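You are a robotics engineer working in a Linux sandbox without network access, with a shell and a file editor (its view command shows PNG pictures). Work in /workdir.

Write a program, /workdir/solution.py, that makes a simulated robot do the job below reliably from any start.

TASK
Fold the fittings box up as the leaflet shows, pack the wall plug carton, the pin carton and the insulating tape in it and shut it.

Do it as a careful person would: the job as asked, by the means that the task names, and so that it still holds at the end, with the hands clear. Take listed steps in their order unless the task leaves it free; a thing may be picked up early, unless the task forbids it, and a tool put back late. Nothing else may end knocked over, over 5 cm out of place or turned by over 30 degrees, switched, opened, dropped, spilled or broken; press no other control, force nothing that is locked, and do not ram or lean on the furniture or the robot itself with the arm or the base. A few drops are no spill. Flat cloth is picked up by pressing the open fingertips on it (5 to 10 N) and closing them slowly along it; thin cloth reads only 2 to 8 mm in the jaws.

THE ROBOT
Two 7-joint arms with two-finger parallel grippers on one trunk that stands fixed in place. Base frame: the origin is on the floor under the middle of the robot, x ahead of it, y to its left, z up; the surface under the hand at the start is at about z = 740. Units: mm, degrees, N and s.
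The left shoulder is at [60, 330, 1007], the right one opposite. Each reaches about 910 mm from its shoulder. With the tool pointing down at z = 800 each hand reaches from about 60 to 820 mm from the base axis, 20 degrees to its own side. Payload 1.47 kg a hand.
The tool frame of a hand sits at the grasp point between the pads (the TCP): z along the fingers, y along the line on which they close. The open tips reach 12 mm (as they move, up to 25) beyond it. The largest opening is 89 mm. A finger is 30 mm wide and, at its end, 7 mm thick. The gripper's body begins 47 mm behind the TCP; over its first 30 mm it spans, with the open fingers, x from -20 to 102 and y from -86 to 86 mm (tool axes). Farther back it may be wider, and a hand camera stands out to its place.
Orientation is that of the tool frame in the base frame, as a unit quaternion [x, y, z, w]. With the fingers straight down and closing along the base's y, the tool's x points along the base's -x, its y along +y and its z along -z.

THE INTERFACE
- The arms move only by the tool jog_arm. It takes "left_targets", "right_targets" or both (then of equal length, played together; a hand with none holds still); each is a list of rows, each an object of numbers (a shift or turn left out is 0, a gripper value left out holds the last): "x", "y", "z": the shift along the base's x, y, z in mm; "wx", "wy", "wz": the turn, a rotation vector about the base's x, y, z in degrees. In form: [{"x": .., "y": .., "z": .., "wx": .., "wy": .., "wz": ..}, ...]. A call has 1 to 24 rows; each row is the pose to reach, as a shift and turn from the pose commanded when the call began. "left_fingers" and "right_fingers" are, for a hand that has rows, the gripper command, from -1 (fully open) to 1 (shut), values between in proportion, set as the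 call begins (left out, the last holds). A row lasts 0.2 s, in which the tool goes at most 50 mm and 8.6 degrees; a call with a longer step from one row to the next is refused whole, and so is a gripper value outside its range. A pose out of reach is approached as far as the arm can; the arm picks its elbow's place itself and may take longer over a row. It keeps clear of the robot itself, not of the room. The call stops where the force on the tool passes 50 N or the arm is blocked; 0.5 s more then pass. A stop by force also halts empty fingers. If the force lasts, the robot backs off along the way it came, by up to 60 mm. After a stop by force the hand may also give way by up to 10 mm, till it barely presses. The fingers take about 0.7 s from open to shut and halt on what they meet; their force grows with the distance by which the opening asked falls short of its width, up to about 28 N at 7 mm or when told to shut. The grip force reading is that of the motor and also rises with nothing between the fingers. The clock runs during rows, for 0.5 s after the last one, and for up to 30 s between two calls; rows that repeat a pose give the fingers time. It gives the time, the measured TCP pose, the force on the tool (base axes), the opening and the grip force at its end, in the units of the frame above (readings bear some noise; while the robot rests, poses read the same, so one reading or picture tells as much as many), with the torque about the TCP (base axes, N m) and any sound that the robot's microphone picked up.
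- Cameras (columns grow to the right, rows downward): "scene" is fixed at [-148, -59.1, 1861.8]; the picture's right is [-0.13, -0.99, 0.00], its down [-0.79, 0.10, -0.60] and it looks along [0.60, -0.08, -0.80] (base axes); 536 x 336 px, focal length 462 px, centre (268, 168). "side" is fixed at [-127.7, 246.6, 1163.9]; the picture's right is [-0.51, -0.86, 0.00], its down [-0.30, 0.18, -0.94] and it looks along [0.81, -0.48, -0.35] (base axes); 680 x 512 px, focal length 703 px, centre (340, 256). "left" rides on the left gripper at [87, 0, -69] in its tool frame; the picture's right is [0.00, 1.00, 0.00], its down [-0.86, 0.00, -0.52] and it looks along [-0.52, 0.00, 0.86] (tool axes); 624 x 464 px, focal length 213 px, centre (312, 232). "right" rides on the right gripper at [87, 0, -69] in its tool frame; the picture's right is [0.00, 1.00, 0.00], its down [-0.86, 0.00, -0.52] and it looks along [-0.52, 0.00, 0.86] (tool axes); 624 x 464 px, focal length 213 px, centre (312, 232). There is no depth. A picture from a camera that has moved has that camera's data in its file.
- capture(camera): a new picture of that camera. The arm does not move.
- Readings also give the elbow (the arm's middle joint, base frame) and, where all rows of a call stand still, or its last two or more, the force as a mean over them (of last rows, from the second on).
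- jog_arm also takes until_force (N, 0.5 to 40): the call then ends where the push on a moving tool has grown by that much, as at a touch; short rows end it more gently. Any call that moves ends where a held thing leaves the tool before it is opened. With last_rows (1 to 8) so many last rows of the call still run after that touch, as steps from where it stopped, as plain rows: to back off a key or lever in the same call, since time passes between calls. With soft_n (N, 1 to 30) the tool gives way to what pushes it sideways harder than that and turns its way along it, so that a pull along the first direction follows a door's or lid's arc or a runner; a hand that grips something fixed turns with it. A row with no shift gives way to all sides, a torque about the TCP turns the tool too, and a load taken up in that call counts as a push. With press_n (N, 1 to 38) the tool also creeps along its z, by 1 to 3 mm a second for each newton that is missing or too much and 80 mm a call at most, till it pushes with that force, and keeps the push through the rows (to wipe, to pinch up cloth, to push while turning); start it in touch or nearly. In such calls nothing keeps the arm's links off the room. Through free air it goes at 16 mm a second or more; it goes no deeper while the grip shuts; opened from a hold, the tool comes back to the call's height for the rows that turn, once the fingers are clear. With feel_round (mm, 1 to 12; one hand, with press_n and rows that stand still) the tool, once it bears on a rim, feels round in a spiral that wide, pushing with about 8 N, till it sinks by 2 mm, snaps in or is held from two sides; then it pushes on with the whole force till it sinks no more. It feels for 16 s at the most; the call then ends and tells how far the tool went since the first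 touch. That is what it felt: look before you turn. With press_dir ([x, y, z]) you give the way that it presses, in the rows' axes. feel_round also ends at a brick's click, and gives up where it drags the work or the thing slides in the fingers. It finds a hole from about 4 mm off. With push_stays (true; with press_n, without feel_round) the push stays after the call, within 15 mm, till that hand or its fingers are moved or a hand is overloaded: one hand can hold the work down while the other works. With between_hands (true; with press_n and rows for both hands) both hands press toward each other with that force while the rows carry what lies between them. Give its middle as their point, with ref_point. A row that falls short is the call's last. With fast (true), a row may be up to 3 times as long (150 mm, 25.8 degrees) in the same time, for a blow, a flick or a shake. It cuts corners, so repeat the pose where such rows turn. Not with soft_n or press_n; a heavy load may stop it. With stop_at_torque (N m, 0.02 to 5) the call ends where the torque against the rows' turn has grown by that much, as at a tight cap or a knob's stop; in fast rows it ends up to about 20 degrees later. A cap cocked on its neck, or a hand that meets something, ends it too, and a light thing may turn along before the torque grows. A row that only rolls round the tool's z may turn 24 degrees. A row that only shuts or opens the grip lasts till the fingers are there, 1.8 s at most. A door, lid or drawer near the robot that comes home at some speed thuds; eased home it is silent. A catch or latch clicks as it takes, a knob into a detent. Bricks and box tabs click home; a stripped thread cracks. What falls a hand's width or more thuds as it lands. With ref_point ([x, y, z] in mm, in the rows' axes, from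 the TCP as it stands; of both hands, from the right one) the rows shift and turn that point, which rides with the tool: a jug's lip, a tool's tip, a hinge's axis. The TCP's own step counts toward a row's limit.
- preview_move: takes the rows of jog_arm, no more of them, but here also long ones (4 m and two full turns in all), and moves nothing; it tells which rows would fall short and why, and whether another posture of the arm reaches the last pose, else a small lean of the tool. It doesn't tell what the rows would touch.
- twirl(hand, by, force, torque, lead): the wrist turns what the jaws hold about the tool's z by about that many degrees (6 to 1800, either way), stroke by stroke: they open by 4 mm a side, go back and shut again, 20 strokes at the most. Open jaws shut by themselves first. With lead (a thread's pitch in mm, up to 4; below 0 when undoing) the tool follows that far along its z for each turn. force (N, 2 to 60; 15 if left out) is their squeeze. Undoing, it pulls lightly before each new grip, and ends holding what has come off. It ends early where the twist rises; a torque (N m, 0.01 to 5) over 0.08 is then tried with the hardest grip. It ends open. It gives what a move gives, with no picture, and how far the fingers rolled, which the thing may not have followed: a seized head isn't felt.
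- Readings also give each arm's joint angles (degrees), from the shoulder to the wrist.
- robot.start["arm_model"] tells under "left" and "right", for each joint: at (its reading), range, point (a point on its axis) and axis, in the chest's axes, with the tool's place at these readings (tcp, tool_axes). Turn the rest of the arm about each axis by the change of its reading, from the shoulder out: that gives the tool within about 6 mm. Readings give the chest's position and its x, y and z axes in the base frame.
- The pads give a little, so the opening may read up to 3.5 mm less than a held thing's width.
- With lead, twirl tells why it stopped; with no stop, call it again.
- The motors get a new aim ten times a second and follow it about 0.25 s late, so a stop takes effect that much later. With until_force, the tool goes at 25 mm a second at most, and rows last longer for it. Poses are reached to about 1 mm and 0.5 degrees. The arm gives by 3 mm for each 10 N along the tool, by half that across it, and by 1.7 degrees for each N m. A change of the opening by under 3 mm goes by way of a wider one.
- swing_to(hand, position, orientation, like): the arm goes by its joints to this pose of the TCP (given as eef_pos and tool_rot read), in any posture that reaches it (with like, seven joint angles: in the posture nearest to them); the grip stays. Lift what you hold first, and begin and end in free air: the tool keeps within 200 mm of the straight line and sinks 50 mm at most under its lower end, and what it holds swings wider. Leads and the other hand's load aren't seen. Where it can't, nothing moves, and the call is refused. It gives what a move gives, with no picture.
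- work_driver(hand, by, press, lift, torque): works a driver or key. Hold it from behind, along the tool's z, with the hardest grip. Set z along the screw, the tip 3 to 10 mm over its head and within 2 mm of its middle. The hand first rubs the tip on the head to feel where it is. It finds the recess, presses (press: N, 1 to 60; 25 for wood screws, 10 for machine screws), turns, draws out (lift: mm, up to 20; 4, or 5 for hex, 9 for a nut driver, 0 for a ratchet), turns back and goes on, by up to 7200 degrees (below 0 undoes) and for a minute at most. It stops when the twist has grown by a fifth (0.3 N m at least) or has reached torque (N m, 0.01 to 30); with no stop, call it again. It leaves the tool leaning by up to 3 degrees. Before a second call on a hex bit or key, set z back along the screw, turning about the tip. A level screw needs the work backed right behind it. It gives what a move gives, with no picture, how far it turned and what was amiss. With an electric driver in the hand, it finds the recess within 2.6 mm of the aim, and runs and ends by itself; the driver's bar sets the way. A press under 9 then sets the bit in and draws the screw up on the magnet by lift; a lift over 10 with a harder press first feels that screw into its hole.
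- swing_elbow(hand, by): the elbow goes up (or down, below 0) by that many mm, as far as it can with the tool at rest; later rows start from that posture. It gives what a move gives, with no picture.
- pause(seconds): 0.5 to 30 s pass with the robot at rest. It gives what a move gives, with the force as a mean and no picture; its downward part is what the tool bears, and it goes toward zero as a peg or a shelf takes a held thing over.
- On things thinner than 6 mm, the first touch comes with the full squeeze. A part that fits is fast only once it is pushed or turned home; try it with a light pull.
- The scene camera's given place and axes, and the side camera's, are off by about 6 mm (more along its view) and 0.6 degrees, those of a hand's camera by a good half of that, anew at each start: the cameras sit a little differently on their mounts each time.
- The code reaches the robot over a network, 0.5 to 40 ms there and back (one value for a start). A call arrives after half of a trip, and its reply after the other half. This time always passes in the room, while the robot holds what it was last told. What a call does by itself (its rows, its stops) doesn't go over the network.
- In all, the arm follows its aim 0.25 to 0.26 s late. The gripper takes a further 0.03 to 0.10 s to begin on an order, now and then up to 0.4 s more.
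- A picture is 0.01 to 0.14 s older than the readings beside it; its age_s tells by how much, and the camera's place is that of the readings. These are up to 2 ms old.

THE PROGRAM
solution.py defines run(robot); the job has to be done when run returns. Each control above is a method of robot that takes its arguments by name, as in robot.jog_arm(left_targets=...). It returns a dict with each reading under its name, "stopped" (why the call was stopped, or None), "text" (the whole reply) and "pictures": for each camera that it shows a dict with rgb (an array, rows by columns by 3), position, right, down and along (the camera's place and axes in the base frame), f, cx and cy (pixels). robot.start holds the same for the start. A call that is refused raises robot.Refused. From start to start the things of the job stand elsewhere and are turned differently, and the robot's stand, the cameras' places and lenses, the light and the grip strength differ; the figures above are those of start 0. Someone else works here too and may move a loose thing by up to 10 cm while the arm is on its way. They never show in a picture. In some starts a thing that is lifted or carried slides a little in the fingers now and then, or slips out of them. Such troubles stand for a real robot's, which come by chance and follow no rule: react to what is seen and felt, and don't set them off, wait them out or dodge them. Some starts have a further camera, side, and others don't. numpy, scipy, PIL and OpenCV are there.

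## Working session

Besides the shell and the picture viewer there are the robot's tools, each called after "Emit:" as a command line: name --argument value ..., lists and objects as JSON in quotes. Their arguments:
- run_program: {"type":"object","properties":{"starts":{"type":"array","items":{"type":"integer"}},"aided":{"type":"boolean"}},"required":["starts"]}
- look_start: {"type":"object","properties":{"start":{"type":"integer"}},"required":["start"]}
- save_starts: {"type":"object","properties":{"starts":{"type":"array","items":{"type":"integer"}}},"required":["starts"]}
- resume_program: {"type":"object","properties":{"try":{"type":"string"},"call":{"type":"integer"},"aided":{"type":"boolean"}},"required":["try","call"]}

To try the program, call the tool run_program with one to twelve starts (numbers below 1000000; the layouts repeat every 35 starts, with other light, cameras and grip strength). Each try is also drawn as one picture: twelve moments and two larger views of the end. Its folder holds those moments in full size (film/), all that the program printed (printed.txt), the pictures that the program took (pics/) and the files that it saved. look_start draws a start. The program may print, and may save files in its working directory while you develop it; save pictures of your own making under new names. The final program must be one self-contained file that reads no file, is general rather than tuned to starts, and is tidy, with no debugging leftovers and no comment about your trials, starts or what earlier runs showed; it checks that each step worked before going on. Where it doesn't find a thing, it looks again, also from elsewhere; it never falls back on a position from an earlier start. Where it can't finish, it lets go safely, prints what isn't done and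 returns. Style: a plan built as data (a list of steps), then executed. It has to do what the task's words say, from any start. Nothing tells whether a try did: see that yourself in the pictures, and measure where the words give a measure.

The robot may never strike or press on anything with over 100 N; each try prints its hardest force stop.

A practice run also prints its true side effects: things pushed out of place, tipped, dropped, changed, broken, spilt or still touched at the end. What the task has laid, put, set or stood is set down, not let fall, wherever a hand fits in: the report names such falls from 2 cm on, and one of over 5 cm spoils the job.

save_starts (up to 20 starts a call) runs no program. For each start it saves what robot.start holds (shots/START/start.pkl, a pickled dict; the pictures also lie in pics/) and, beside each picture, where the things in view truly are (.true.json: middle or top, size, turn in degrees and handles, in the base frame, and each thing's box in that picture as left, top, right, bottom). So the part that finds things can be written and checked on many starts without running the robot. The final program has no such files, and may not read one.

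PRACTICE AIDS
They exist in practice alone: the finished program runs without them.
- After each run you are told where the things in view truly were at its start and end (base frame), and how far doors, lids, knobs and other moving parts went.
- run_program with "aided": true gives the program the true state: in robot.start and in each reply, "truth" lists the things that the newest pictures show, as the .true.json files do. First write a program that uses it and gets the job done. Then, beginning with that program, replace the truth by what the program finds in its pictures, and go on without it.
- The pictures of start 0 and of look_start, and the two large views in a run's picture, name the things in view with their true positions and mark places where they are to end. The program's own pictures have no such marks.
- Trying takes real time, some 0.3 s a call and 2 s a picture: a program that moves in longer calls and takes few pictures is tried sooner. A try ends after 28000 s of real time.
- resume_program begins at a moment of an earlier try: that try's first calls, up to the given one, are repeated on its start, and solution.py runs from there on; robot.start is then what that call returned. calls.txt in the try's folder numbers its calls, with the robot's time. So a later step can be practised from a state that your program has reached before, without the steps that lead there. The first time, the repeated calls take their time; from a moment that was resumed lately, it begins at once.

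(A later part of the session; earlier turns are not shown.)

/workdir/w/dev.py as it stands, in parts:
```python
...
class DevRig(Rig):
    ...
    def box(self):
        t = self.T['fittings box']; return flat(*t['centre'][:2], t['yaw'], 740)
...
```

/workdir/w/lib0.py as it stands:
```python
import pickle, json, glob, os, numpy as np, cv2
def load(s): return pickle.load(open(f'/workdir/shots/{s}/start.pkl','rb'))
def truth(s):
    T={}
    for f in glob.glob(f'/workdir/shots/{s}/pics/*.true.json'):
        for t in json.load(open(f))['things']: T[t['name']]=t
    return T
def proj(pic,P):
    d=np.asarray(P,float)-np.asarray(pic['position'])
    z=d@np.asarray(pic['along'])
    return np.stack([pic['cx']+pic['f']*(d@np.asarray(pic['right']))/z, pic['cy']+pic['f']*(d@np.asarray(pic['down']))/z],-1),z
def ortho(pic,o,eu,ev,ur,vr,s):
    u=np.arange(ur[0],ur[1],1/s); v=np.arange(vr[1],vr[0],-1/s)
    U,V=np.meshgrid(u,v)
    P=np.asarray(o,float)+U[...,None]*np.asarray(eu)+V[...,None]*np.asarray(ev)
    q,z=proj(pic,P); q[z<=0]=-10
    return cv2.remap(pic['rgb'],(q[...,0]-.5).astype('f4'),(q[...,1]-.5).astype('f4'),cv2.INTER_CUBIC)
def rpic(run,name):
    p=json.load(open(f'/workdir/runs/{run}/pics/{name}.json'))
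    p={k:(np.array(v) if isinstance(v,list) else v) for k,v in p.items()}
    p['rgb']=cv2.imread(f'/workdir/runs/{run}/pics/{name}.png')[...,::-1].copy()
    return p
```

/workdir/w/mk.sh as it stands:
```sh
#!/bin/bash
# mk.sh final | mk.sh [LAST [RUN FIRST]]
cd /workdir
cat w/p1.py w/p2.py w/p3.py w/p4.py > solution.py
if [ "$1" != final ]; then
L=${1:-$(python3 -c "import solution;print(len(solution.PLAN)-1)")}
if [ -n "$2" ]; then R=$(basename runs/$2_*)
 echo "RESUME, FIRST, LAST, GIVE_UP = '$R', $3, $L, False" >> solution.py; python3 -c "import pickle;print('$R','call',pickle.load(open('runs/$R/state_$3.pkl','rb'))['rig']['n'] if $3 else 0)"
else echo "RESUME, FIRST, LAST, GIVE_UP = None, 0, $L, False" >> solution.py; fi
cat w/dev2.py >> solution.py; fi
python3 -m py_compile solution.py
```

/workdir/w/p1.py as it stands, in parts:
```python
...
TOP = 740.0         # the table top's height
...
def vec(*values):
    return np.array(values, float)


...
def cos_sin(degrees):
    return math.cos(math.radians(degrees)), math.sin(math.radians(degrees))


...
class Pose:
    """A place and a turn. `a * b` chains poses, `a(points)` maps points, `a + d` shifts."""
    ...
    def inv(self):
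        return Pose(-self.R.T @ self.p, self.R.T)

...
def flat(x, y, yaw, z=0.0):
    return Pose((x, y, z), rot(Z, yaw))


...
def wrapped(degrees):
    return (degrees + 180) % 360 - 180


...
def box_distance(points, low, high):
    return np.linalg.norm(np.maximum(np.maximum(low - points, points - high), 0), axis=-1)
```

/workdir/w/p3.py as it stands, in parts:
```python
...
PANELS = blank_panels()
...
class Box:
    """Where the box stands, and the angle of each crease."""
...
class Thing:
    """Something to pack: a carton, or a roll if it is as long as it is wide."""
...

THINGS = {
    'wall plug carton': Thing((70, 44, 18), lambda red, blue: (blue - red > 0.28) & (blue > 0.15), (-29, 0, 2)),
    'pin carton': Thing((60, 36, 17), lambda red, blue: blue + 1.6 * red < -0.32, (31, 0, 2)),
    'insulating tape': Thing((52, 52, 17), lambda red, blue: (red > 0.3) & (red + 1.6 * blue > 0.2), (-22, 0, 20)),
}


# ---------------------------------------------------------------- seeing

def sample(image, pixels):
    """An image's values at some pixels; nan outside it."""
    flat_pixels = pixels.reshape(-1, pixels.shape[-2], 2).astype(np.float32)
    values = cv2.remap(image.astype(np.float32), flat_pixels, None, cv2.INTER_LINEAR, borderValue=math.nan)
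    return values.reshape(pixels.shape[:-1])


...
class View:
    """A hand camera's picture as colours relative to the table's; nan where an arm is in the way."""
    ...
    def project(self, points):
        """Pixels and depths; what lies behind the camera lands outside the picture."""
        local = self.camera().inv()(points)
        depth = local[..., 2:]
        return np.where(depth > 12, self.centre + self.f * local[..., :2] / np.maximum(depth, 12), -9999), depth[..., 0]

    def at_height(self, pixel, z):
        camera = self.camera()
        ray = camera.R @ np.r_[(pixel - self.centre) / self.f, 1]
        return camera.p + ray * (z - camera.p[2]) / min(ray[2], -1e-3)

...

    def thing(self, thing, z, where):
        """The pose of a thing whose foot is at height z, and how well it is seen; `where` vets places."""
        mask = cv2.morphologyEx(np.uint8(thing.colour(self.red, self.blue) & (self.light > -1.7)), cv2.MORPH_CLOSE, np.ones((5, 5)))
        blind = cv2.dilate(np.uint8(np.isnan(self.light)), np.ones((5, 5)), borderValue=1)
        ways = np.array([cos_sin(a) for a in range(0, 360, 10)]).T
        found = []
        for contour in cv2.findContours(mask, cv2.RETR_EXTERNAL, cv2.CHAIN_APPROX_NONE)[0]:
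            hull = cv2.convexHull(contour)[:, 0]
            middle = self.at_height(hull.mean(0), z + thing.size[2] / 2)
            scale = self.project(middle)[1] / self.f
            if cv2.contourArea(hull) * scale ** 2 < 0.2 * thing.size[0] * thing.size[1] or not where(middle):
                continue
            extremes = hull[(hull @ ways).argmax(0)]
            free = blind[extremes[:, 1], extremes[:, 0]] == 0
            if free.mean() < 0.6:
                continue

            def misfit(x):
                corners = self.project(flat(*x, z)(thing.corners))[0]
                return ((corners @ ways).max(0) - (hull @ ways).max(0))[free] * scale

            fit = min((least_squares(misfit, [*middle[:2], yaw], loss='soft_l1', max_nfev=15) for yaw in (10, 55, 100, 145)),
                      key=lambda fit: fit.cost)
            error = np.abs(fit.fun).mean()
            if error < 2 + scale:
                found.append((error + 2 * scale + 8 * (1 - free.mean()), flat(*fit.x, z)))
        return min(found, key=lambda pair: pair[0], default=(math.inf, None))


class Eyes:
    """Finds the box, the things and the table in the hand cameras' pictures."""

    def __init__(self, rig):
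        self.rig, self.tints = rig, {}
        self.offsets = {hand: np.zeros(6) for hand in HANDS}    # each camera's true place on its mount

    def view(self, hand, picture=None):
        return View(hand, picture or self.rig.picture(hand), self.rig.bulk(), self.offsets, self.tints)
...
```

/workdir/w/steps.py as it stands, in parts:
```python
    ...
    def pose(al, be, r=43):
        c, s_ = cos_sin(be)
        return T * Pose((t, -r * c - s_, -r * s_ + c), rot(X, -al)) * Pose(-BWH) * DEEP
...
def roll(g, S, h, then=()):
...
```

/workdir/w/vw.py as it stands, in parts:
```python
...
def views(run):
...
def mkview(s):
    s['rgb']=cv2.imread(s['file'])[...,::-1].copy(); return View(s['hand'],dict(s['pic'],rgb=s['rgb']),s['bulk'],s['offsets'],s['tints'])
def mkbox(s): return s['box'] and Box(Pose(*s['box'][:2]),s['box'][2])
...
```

```bash
cd /workdir/w && python3 - <<'EOF'
s=open('p3.py').read()
a=s.index("THINGS = {"); b=s.index("# ---------------------------------------------------------------- seeing")
s=s[:a]+'''THINGS = {
    'wall plug carton': Thing((70, 44, 18), lambda red, blue: np.minimum((blue - red) / 0.28, blue / 0.15), (-29, 0, 2)),
    'pin carton': Thing((60, 36, 17), lambda red, blue: (blue + 1.6 * red) / -0.32, (31, 0, 2)),
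    'insulating tape': Thing((52, 52, 17), lambda red, blue: np.minimum(red / 0.3, (red + 1.6 * blue) / 0.2), (-22, 0, 20)),
}


'''+s[b:]
a=s.index("    def thing(self, thing, z, where):"); b=s.index("class Eyes:")
s=s[:a]+'''    def patches(self, thing):
        """The convex outlines of the patches of a thing's colour, drawn tightly and, against glare, loosely."""
        likeness = np.nan_to_num(thing.colour(self.red, self.blue)) * (self.light > -2)
        for level in (1, 0.4):
            mask = cv2.morphologyEx(np.uint8(likeness > level), cv2.MORPH_CLOSE, np.ones((5, 5)))
            for contour in cv2.findContours(mask, cv2.RETR_EXTERNAL, cv2.CHAIN_APPROX_NONE)[0]:
                x, y, width, height = cv2.boundingRect(contour)
                if np.mean(likeness[y:y + height, x:x + width] > 1) > 0.08:
                    yield cv2.convexHull(contour)[:, 0]

    def thing(self, thing, z, where):
        """How badly a thing whose foot is at height z is seen, and its pose; `where` vets places."""
        blind = cv2.dilate(np.uint8(np.isnan(self.light)), np.ones((5, 5)), borderValue=1)
        ways = np.array([cos_sin(a) for a in range(0, 360, 10)]).T
        found = []
        for hull in self.patches(thing):
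            middle = self.at_height(hull.mean(0), z + thing.size[2] / 2)
            scale = self.project(middle)[1] / self.f
            extremes = hull[(hull @ ways).argmax(0)]
            free = blind[extremes[:, 1], extremes[:, 0]] == 0
            if not 0.2 < cv2.contourArea(hull) * scale ** 2 / thing.size[0] / thing.size[1] < 3 or free.mean() < 0.6 or not where(middle):
                continue

            def misfit(x):
                corners = self.project(flat(*x, z)(thing.corners))[0]
                return ((corners @ ways).max(0) - (hull @ ways).max(0) - 1)[free] * scale

            fit = min((least_squares(misfit, [*middle[:2], yaw], loss='soft_l1', max_nfev=15) for yaw in (10, 55, 100, 145)),
                      key=lambda fit: fit.cost)
            error = np.abs(fit.fun).mean()
            if error < 2.5 + scale:
                found.append((error + 2 * scale + 8 * (1 - free.mean()), flat(*fit.x, z)))
        return min(found, key=lambda pair: pair[0], default=(math.inf, None))


'''+s[b:]
open('p3.py','w').write(s)
EOF
cat > t3.py <<'EOF'
# regression of View.thing over saved views: t3.py RUN..
exec(open('/workdir/w/vw.py').read().split("if __name__=='__main__':\n    V=views")[0])
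for run in sys.argv[1:]:
  d=glob.glob(f'/workdir/runs/{run}_*')[0]; st=pickle.load(open(d+'/state_1.pkl','rb')) if os.path.exists(d+'/state_1.pkl') else pickle.load(open(sorted(glob.glob(d+'/state_*.pkl'))[0],'rb'))
  Tb=Pose(*st['job']['table'][1:]); where=lambda p:box_distance(Tb.inv()(p)[:2],vec(0,0),vec(1000,570))==0
  out=[]; n=0; E=[]
  for s in views(run):
    v=mkview(s)
    for k,th in THINGS.items():
        t=s['T'].get(k)
        if not t: continue
        z=t['centre'][2]-th.size[2]/2; z=TOP if z<TOP+1 else z
        if z>TOP+25: continue
        P=flat(*t['centre'][:2],t['yaw'],z); px,dep=v.project(P(th.corners)); vis=np.isfinite(sample(v.light,px[None])).all() and dep.mean()<520
        e,p=v.thing(th,z,where)
        if p is None:
            if vis and t['t']==s['now']: out.append(f"{s['n']}{s['hand'][0]}:{k[:3]}:miss@{dep.mean():.0f}")
        else:
            n+=1; f=np.linalg.norm((p.p-P.p)[:2]); a=0 if th.round else abs(wrapped(2*(p.yaw-P.yaw))/2); E.append((f,a))
            if f>3+dep.mean()/100 or a>6: out.append(f"{s['n']}{s['hand'][0]}:{k[:3]}:{f:.0f}/{a:.0f}(e{e:.0f})")
  print(run,n,np.median(E,0),*out)
EOF
python3 t3.py 042; python3 t1.py 0 2 5 7 13 23 25 26 29 30 | cut -c1-150
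```

```text
042 40 [2.4 0.3] 11l:pin:13/1(e6) 14l:wal:7/1(e2) 107l:pin:27/69(e9) 163l:pin:11/9(e8) 188r:wal:miss@419 188r:ins:miss@377 224r:wal:miss@261 228r:wal:9/2(e7) 235l:wal:miss@355 245r:wal:miss@381
0 [-5.4  3.6] 0.1 0.55 T [206.2 -17.3] -44.9 L [155. 395.] 6/-0 7/2 5/0 0.7 0.3s
2 [0.5 2.3] -0.0 0.56 T [477.4 344.3] -90.2 L [125. 400.] 1/1 13/-3 19/0 0.7 0.4s
5 [-4.7  0.7] -0.3 0.68 T [259.2  16.5] -45.1 L [155. 380.] 5/2 1/2 6/0 0.7 0.3s
7 [-6.1 -0.9] 0.1 0.65 T [243.1  17. ] -45.9 L [145. 395.] 2/0 0/-0 5/0 0.7 0.3s
13 [-0.3  1.8] -0.4 0.42 T [264.9 144. ] 0.2 L [135. 375.] 10/1 10/0 11/0 0.7 0.3s
23 [ 7.5 -3.8] 0.7 0.5 T [241.7   9. ] -45.2 L [150. 410.] 9/1 13/-0 1/0 0.7 0.3s
25 [ 5.6 -1.5] 0.4 0.54 T [251.8 -51.9] -45.2 L [130. 400.] 5/0 16/-2 4/0 0.7 0.3s
26 [1.5 3.6] 0.1 0.81 T [290.7 -88.2] -45.0 L [140. 385.] 6/-2 3/0 5/0 0.7 0.3s
29 [0.5 4. ] 0.3 0.75 T [249.4  16.7] -44.9 L [125. 400.] 7/-1 11/2 6/0 0.7 0.3s
30 [ 4.7 -3.5] 0.5 0.62 T [260.2 -56. ] -44.8 L [110. 380.] 5/0 7/0 4/0 0.7 0.3s
```

```bash
cd /workdir/w; ./mk.sh 21 042 15
```

```text
042_start27 call 206
```

Emit:
resume_program --try "042_start27" --call 206 --aided true

```text
start 27: the program ran to its end; ended at 572 s after 124 calls; force stops 0; side effects: none; picture: runs/043_start27/film.png
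truly, at the start (base frame, mm): fittings box middle [538.0, -137.0, 741.0], turned -51.0 degrees; wall plug carton middle [522.0, 113.0, 749.0], turned -44.0 degrees; fittings box inside top [541.0, -135.0, 742.0], turned -51.0 degrees; pin carton middle [876.0, -188.0, 748.0], turned 31.0 degrees; insulating tape middle [551.0, 251.0, 748.0], turned -9.0 degrees; fittings box front wall middle [480.0, -184.0, 741.0], turned to 0.0 degrees (shut 90.0, open 0.0); fittings box left front ear middle [419.0, -105.0, 741.0], turned to -0.0 degrees (shut 90.0, open 0.0); fittings box left outer wall middle [471.0, -54.0, 741.0], turned to -0.0 degrees (shut 90.0, open 0.0); fittings box left wall top middle [453.0, -32.0, 741.0], turned to -0.0 degrees (shut 90.0, open 0.0); fittings box right front ear middle [543.0, -260.0, 741.0], turned to -0.0 degrees (shut 90.0, open 0.0); fittings box left inner wall middle [436.0, -10.0, 741.0], turned to -0.0 degrees (shut 90.0, open 0.0); fittings box right outer wall middle [604.0, -221.0, 741.0], turned to -0.0 degrees (shut 90.0, open 0.0); fittings box back wall middle [596.0, -91.0, 741.0], turned to -0.0 degrees (shut 90.0, open 0.0); fittings box left back ear middle [532.0, -14.0, 741.0], turned to 0.0 degrees (shut 90.0, open 0.0); fittings box right wall top middle [622.0, -243.0, 741.0], turned to -0.0 degrees (shut 90.0, open 0.0); fittings box right back ear middle [656.0, -169.0, 741.0], turned to 0.0 degrees (shut 90.0, open 0.0)
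truly, at the end (base frame, mm): fittings box middle [459.0, -28.0, 741.0], turned -71.0 degrees; wall plug carton middle [443.0, -2.0, 751.0], turned 19.0 degrees; fittings box inside top [463.0, -27.0, 742.0], turned -71.0 degrees; pin carton middle [464.0, -58.0, 750.0], turned -162.0 degrees; insulating tape middle [446.0, -10.0, 768.0], turned -83.0 degrees; fittings box back wall middle [504.0, -13.0, 767.0], turned to 91.5 degrees (shut 90.0, open 0.0); fittings box lid middle [459.0, -28.0, 791.0], turned to 91.0 degrees (shut 90.0, open 0.0); fittings box left back ear middle [460.0, 55.0, 765.0], turned to 89.4 degrees (shut 90.0, open 0.0); fittings box left lid wing middle [436.0, 39.0, 772.0], turned to 94.4 degrees (shut 90.0, open 0.0); fittings box left wall top middle [434.0, 46.0, 793.0], turned to 92.1 degrees (shut 90.0, open 0.0); fittings box left inner wall middle [435.0, 44.0, 768.0], turned to 87.1 degrees (shut 90.0, open 0.0); fittings box left outer wall middle [433.0, 49.0, 767.0], turned to 89.5 degrees (shut 90.0, open 0.0); fittings box right back ear middle [510.0, -94.0, 765.0], turned to 89.4 degrees (shut 90.0, open 0.0); fittings box right lid wing middle [481.0, -96.0, 772.0], turned to 94.7 degrees (shut 90.0, open 0.0); fittings box left front ear middle [406.0, 37.0, 766.0], turned to 89.4 degrees (shut 90.0, open 0.0); fittings box right inner wall middle [484.0, -100.0, 767.0], turned to 84.9 degrees (shut 90.0, open 0.0)
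truly, parts that move: fittings box front wall turns from 90 (shut) to 0 (open) degrees: 0 at the start, -0.6 to 89.7 on the way, 87 at the end; fittings box left front ear turns from 90 (shut) to 0 (open) degrees: -0 at the start, -0 to 162.8 on the way, 89.4 at the end; fittings box left outer wall turns from 90 (shut) to 0 (open) degrees: -0 at the start, -0 to 90.7 on the way, 89.5 at the end; fittings box left wall top turns from 90 (shut) to 0 (open) degrees: -0 at the start, -0.1 to 101.6 on the way, 92.1 at the end; fittings box right front ear turns from 90 (shut) to 0 (open) degrees: -0 at the start, -0 to 160.6 on the way, 89.4 at the end; fittings box left inner wall turns from 90 (shut) to 0 (open) degrees: -0 at the start, -0 to 108.6 on the way, 87.1 at the end; fittings box right outer wall turns from 90 (shut) to 0 (open) degrees: -0 at the start, -1.8 to 90.7 on the way, 89.5 at the end; fittings box back wall turns from 90 (shut) to 0 (open) degrees: -0 at the start, -0.2 to 141.1 on the way, 91.5 at the end
FAILED 20 shut the lid [330]: the lid does not stay shut
```

```bash
cd /workdir/w && cat ../runs/043_*/log.txt | cut -c1-200; tail -45 ../runs/043_*/full.txt | cut -c1-90; python3 vw.py 043
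```

```text
== 15 pack the pin carton [206] t=345 real=0 BW=86 FW=88 | [2 0 1] -0 tilt 0
   carry [219] right tilt 55 0 [587. 299.] -> [440. 140.] True pin  [1.  1.4] -0 z8 t0
   carry [233] right tilt 0 0 [440. 140.] -> [202.  99.] True pin  [-0.4  0.5] 0 z10 t0
   see [236] found 0.92 moved [ 1.9 -0.6] 0.2 fw 87 bw 87 lid -1 : BW=86 FW=88 | [0 1 1] -0 tilt 0
== 16 pack the insulating tape [237] t=396 real=33 BW=86 FW=88 | [0 1 1] -0 tilt 0
   carry [251] left tilt 0 -90 [100. 380.] -> [155. 120.] True insu [-0.6 -0.8] 0 z28 t0
   see [254] found 0.95 moved [-1.5  0.8] -0.1 fw 87 bw 87 lid -2 : BW=86 FW=88 | [1 0 1] -0 tilt 0
== 17 fold the right wing in [255] t=426 real=53 BW=86 FW=88 | [1 0 1] -0 tilt 0
   see [262] found 0.77 moved [-1.2 -0.3] -0.4 fw 88 bw 86 lid -2 : BW=86 FW=88? | [3 1 1] 0 tilt 0
   see [271] found 0.78 moved [0.5 3.7] -0.2 fw 88 bw 86 lid 3 : BW=86 FW=88? L=4 RLG=95 | [2 1 1] 0 tilt 0
   crease right wing 96 [1987, 1987, 1987, 1905]
== 18 fold the left wing in [274] t=458 real=81 BW=86? FW=88? RLG=95 | [2 1 1] 0 tilt 0
   see [281] found 0.86 moved [1.7 0.3] 0.3 fw 88 bw 85 lid 2 : BW=86 FW=88? RLG=95 | [0 1 1] 0 tilt 0
   see [290] found 0.89 moved [0.8 3.1] -0.2 fw 87 bw 85 lid 5 : BW=86 FW=88? LLG=94 L=4 RLG=95 | [-1  0  1] 0 tilt 0
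   crease left wing 96 [1985, 1985, 1985, 1886]
== 19 fold the tuck [290] t=490 real=109 BW=86 FW=88? LLG=94 L=4 RLG=95 | [-1  0  1] 0 tilt 0
== 20 shut the lid [301] t=516 real=141 BW=86 FW=88? LLG=94 RLG=95 TF=62 | [-2  0  1] 1 tilt 0
   see [312] found 0.67 moved [-2.9 -0.1] -1.4 fw 89 bw 92 lid 88 : BW=92 FW=87? LLG=94 L=91 RLG=95 TF=88? | [1 1 1] 1 tilt 0
   crease lid 20 [22734, 23317, 24494, 25834, 26366]
   see [321] found 0.74 moved [0.2 0.8] 0.0 fw 90 bw 92 lid 88 : BW=92 FW=87? LLG=94 L=91 RLG=95 TF=88? | [1 0 1] 1 tilt 0
   crease lid 20 [22730, 23281, 24557, 25413, 25733]
   see [330] found 0.66 moved [-0.1  0.2] 0.1 fw 88 bw 92 lid 88 : BW=92 FW=87? LLG=94 L=91 RLG=95 TF=88? | [1 0 1] 1 tilt 0
   crease lid 20 [22810, 23321, 24628, 25246, 25527]
FAILED the lid does not stay shut [  3  37  14 114  80  55 124] [ 46  15 -12  95   3  70 105] BW=92 FW=87? LLG=94 L=91 RLG=95 TF=88? | [1 0 1] 1 tilt 0
276 jog_arm 464 BW=86 FW=88? RLG=95 | [2 1 1] 0 tilt 0 l: [399. 189. 988.] F[-0.  0.  0.] 
277 swing_to 470 BW=86 FW=88? RLG=95 | [2 1 1] 0 tilt 0 l: [400. 177. 990.] F[ 0. -0.  0.]
278 jog_arm 471 BW=86 FW=88? RLG=95 | [2 1 1] 0 tilt 0 l: [400. 177. 990.] F[-0. -0.  0.] 
279 pause 472 BW=86 FW=88? RLG=95 | [2 1 1] 0 tilt 0 l: [400. 177. 990.] F[0. 0. 0.] w0.0 
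282 jog_arm 473 BW=86 FW=88? RLG=95 | [0 1 1] 0 tilt 0 l: [400. 177. 990.] F[ 1.  0. -0.] 
283 jog_arm 475 BW=86 FW=88? RLG=95 | [0 1 1] 0 tilt 0 l: [400. 177. 990.] F[ 0. -0. -1.] 
284 jog_arm 477 BW=86 FW=88? L=4 RLG=95 | [0 4 1] 0 tilt 0 l: [400. 177. 990.] F[-0. -0. -
285 jog_arm 482 BW=86 FW=88? LLG=163 L=4 RLG=95 | [0 3 1] 0 tilt 0 l: [465.  39. 860.] F[-
286 pause 486 BW=86 FW=88? LLG=163 L=4 RLG=95 | [0 3 1] 0 tilt 0 l: [465.  39. 860.] F[-0.
287 jog_arm 489 BW=86 FW=88? LLG=94 L=4 RLG=95 | [0 3 1] 0 tilt 0 l: [400. 175. 990.] F[ 1
288 pause 490 BW=86 FW=88? LLG=94 L=4 RLG=95 | [0 3 1] 0 tilt 0 l: [400. 175. 990.] F[0. 0
291 swing_to 496 BW=86 FW=88? LLG=94 L=4 RLG=95 | [-1  0  1] 0 tilt 0 l: [468. 196. 877.] 
292 jog_arm 498 BW=86 FW=88? LLG=94 L=4 RLG=95 | [-1  0  1] 0 tilt 0 l: [535.  18. 788.] F
293 jog_arm 499 BW=86 FW=88? LLG=94 L=4 RLG=95 | [-1  0  1] 0 tilt 0 l: [524.  14. 787.] F
294 jog_arm 500 BW=86 FW=88? LLG=94 RLG=95 | [-1 -1  1] 0 tilt 0 l: [523.  14. 787.] F[1. 
295 jog_arm 502 BW=86 FW=88? LLG=94 RLG=95 | [-1 -1  1] 0 tilt 0 l: [523.  14. 787.] F[-0.
296 jog_arm 503 BW=86 FW=88? LLG=94 RLG=95 TF=4 | [-1 -1  1] 0 tilt 0 l: [523.  14. 787.] 
297 jog_arm 507 BW=86 FW=88? LLG=94 RLG=95 TF=108 | [-1  1  2] 0 tilt 1 l: [524.  14. 787.
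298 pause 512 BW=86 FW=88? LLG=94 RLG=95 TF=108 | [-1  1  2] 0 tilt 1 l: [524.  14. 787.] 
299 jog_arm 513 BW=86 FW=88? LLG=94 RLG=95 TF=66 | [-2  0  2] 0 tilt 1 l: [524.  14. 787.]
300 jog_arm 515 BW=86 FW=88? LLG=94 RLG=95 TF=62 | [-2  0  1] 1 tilt 0 l: [524.  14. 787.]
301 jog_arm 516 BW=86 FW=88? LLG=94 RLG=95 TF=62 | [-2  0  1] 1 tilt 0 l: [524.  14. 787.]
302 swing_to 520 BW=86 FW=88? LLG=94 RLG=95 TF=62 | [-2  0  1] 1 tilt 0 l: [524.  14. 787.
303 jog_arm 520 BW=86 FW=88? LLG=94 RLG=95 TF=62 | [-2  0  1] 1 tilt 0 l: [524.  14. 787.]
304 jog_arm 521 BW=86 FW=88? LLG=94 RLG=95 TF=62 | [-2  0  1] 1 tilt 0 l: [524.  14. 787.]
305 jog_arm 527 BW=92 FW=87 LLG=94 L=66 RLG=95 TF=118 | [-4  4  1] 0 tilt 0 l: [524.  14. 
306 jog_arm 529 BW=92 FW=87 LLG=94 L=91 RLG=95 TF=88 | [-2  0  1] -1 tilt 0 l: [523.  14. 
307 pause 534 BW=92 FW=87 LLG=94 L=91 RLG=95 TF=88 | [-2  0  1] -1 tilt 0 l: [524.  14. 78
308 jog_arm 535 BW=92 FW=87? LLG=94 L=91 RLG=95 TF=88? | [-2  0  1] -1 tilt 0 l: [524.  14
309 jog_arm 536 BW=92 FW=87? LLG=94 L=91 RLG=95 TF=88? | [-2  0  1] -1 tilt 0 l: [524.  14
310 pause 538 BW=92 FW=87? LLG=94 L=91 RLG=95 TF=88? | [-2  0  1] -1 tilt 0 l: [524.  14. 
313 jog_arm 539 BW=92 FW=87? LLG=94 L=91 RLG=95 TF=88? | [1 1 1] 1 tilt 0 l: [524.  14. 78
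314 jog_arm 544 BW=92 FW=87 LLG=94 L=91 RLG=95 TF=88 | [1 1 1] 1 tilt 0 l: [524.  14. 787.
315 jog_arm 546 BW=92 FW=87 LLG=94 L=91 RLG=95 TF=88 | [1 1 1] 1 tilt 0 l: [523.  14. 787.
316 pause 551 BW=92 FW=87 LLG=94 L=91 RLG=95 TF=88 | [1 1 1] 1 tilt 0 l: [524.  14. 787.] 
317 jog_arm 553 BW=92 FW=87? LLG=94 L=91 RLG=95 TF=88? | [1 1 1] 1 tilt 0 l: [524.  14. 78
318 jog_arm 554 BW=92 FW=87? LLG=94 L=91 RLG=95 TF=88? | [1 1 1] 1 tilt 0 l: [524.  14. 78
319 pause 555 BW=92 FW=87? LLG=94 L=91 RLG=95 TF=88? | [1 1 1] 1 tilt 0 l: [524.  14. 787.
322 jog_arm 556 BW=92 FW=87? LLG=94 L=91 RLG=95 TF=88? | [1 0 1] 1 tilt 0 l: [524.  14. 78
323 jog_arm 561 BW=92 FW=87 LLG=94 L=91 RLG=95 TF=88 | [1 0 1] 1 tilt 0 l: [524.  14. 787.
324 jog_arm 564 BW=92 FW=87 LLG=94 L=91 RLG=95 TF=88 | [1 0 1] 1 tilt 0 l: [523.  14. 787.
325 pause 568 BW=92 FW=87 LLG=94 L=91 RLG=95 TF=88 | [1 0 1] 1 tilt 0 l: [524.  14. 787.] 
326 jog_arm 570 BW=92 FW=87? LLG=94 L=91 RLG=95 TF=88? | [1 0 1] 1 tilt 0 l: [524.  14. 78
327 jog_arm 571 BW=92 FW=87? LLG=94 L=91 RLG=95 TF=88? | [1 0 1] 1 tilt 0 l: [524.  14. 78
328 pause 572 BW=92 FW=87? LLG=94 L=91 RLG=95 TF=88? | [1 0 1] 1 tilt 0 l: [524.  14. 787.
211r 224r 236r 242l 254l 261l 262r 270l 271r 280l 281r 289l 290r 311l 312r 320l 321r 329l 330r
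```

View /workdir/runs/043_start27/film.png

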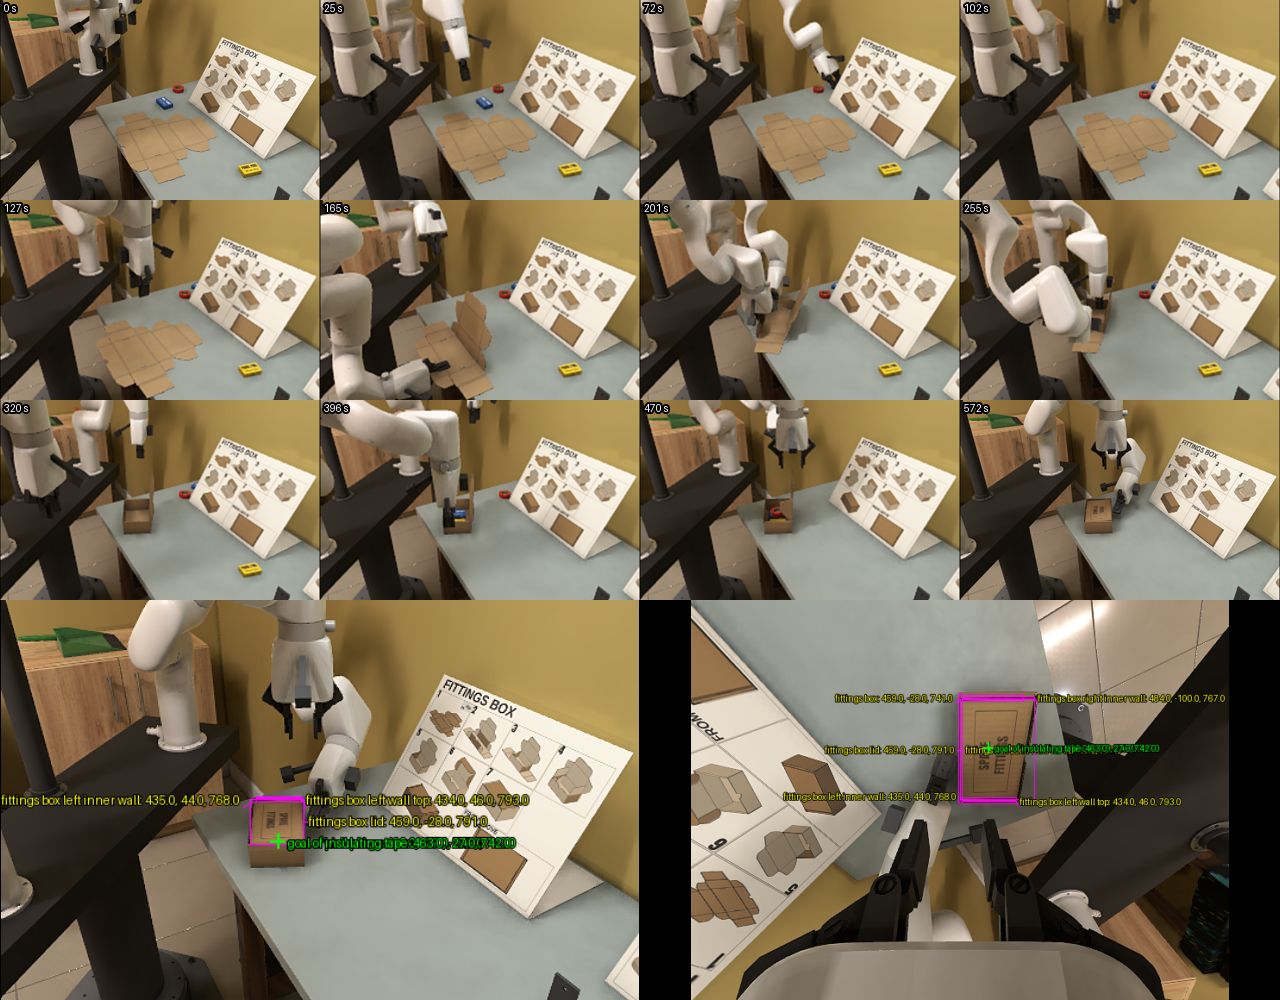

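```bash
cd /workdir/w && python3 vw.py 043 311,312,270,271,289,290 && cp a.png b.png && python3 vw.py 042 96,97,107,108,131,132
```

```text
(no output)
```

View /workdir/w/b.png

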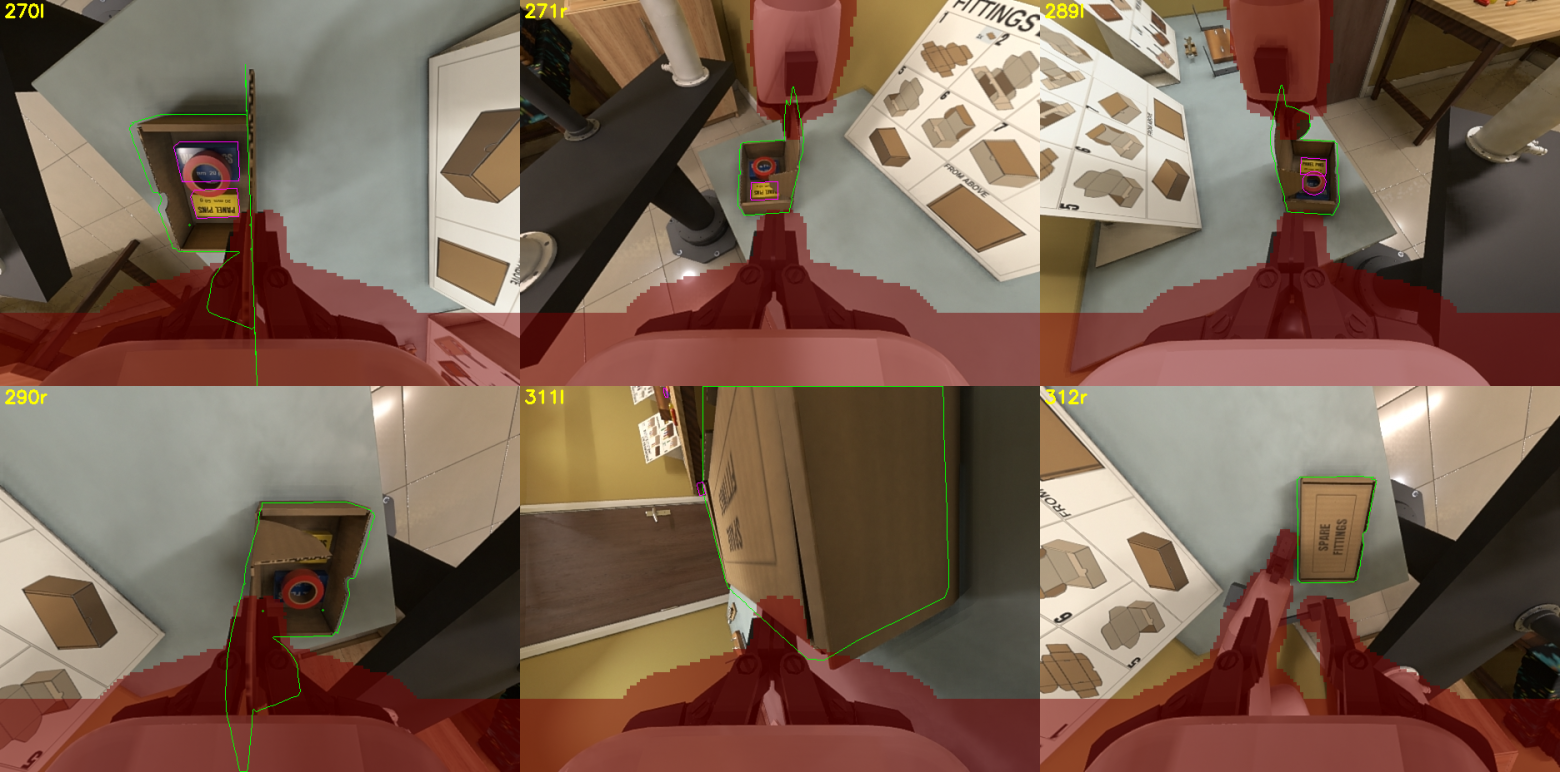

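View /workdir/w/a.png

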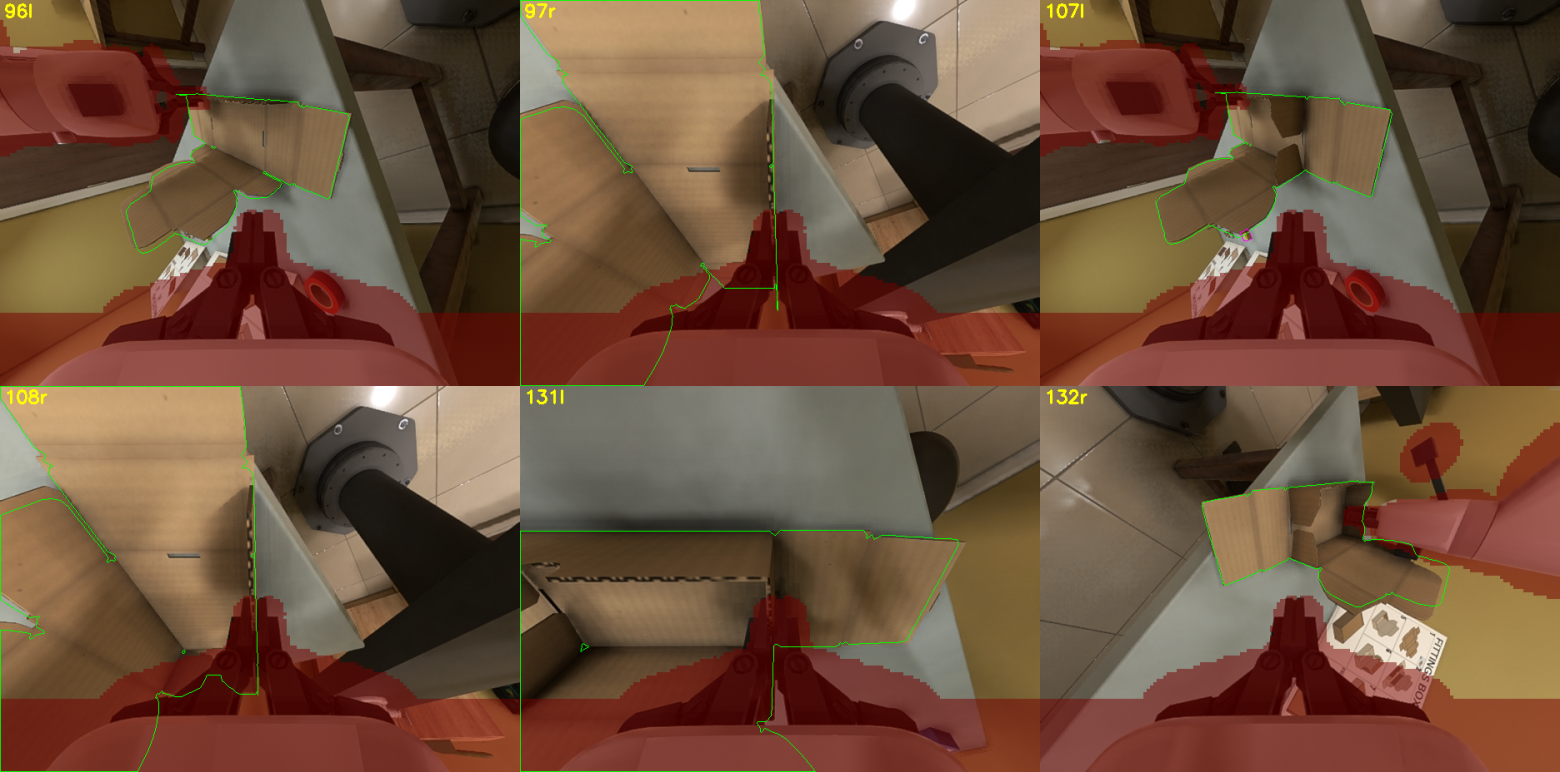

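```bash
cd /workdir/w && python3 - <<'EOF'
s=open('p3.py').read()
a=s.index("    def patches(self, thing):")
s=s[:a]+'''    def rim_seen(self, box, name):
        """How much more edge than plain surface shows along a panel's rim, where no other rim runs."""
        rims = {key: self.project(box.pose(points)) for key, (points, _) in zip(PANELS, box.rims())}
        pixels = rims.pop(name)[0]
        taken = np.zeros(self.light.shape, np.uint8)
        for outline, depth in rims.values():
            if np.sum(depth > 12) > 2:
                cv2.polylines(taken, [np.int32(outline[depth > 12])], True, 1, 7)
        along = np.roll(pixels, -1, 0) - np.roll(pixels, 1, 0)
        normals = along[:, ::-1] * (1, -1) / (np.linalg.norm(along, axis=1, keepdims=True) + 1e-9)
        across = pixels[:, None] + normals[:, None] * np.arange(-3, 3.1)[:, None]
        contrast = sum(np.abs(profile[:, 3:] - profile[:, :-3]) for profile in (sample(self.light, across), sample(self.warmth, across))).max(1)
        return np.nansum((np.clip(contrast / 0.25, 0, 1) - 0.55)[sample(taken, pixels[None])[0] == 0])

'''+s[a:]
open('p3.py','w').write(s)
EOF
cat > t2.py <<'EOF'
exec(open('/workdir/w/vw.py').read().split("if __name__=='__main__':\n    V=views")[0])
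def test(run,ns,name):
    V=[s for s in views(run) if s['n'] in ns]; b=mkbox(V[0]); W=[mkview(s) for s in V]; b=Box(Eyes.fit(type('E',(),dict(offsets=V[0]['offsets']))(),W,b,{'others':4})[0].pose,b.folds)
    for s,v in zip(V,W): print(s['n'],s['hand'][0],name,round(s['T'][name.replace('wing','lid wing')]['now']),np.array([v.rim_seen(Box(b.pose,b.folds|{name:a}),name) for a in range(0,111,5)]).round().astype(int))
print(np.arange(0,111,5))
for n in ('left back ear','left front ear'): test('042',(96,),n); test('042',(107,),n)
for n in ('right back ear','right front ear'): test('042',(122,),n); test('042',(132,),n)
test('043',(261,262),'right wing'); test('043',(270,271),'right wing'); test('043',(280,281),'left wing'); test('043',(289,290),'left wing'); test('043',(311,312),'lid')
EOF
python3 t2.py
```

```text
[  0   5  10  15  20  25  30  35  40  45  50  55  60  65  70  75  80  85  90  95 100 105 110]
96 l left back ear 1 [ 6  5  5  1  0 -3 -4 -2 -3 -2 -1 -2 -3 -3 -5 -5 -6 -6 -6 -6 -6 -5 -5]
107 l left back ear 94 [-5 -4 -3 -3 -3 -3 -3 -2 -1 -1 -1  0 -1  0  0 -1  1  5  7  8  6  5  4]
96 l left front ear 0 [ 0  5 -1 -2 -5 -6 -6 -6 -6 -6 -6 -6 -5 -5 -5 -5 -5 -5 -5 -6 -7 -9 -9]
107 l left front ear 94 [ 0 -3 -5 -6 -6 -5 -5 -4 -4 -3 -3 -1  0  1  2  4  5  6  6  7  9  5  5]
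122 r right back ear 0 [ 5  5  2 -1 -3 -3 -3 -4 -4 -4 -4 -4 -3 -4 -3 -4 -4 -4 -3 -5 -5 -7 -7]
132 r right back ear 100 [-5 -4 -3 -3 -4 -3 -3 -4 -4 -3 -2 -3 -2 -2 -1 -2 -2 -2  3  6  6  7  5]
122 r right front ear 0 [ 0  3  1 -2 -3 -4 -5 -5 -6 -6 -6 -6 -5 -5 -4 -5 -5 -4 -4 -6 -7 -9 -9]
132 r right front ear 93 [ 0 -4 -6 -7 -7 -7 -6 -6 -6 -6 -5 -4 -2 -1 -1  0  3  6  7  9  6  4  3]
261 l right wing -1 [  0   0  -5  -7  -9 -10 -10 -10 -10 -10 -10 -10  -9  -8  -8  -8  -9  -8  -8  -8  -8  -7  -7]
262 r right wing -1 [5 1 0 0 0 0 0 0 1 1 2 3 2 3 4 4 4 6 6 6 6 6 7]
270 l right wing 95 [0 0 0 0 0 0 0 0 0 0 0 0 0 0 0 0 0 0 0 0 0 0 0]
271 r right wing 95 [-4 -3 -2  0  0  0  0  0  0  0  1  0  1  0  2  2  4  5  7  7  6  2  0]
280 l left wing -1 [7 6 0 0 0 0 0 0 0 1 2 3 3 4 4 5 5 5 6 6 7 6 6]
281 r left wing -1 [ 0  5  5 -1  0 -1 -3 -4 -5 -5 -6 -6 -7 -6 -5 -5 -4 -2 -1 -1 -1 -3 -5]
289 l left wing 94 [-5 -3 -2  0  0  0  0  0  0  0  0  1  1  1  1  2  4  6  6  5  4  3  1]
290 r left wing 94 [0 0 0 0 0 0 0 0 0 0 0 0 0 0 0 0 0 0 0 0 0 0 0]
311 l lid 91 [0 0 0 0 0 0 0 0 0 0 0 0 0 0 0 0 0 0 0 0 0 0 0]
312 r lid 91 [0 0 0 0 0 0 0 0 0 0 0 0 0 0 0 0 0 0 0 0 0 0 0]
```

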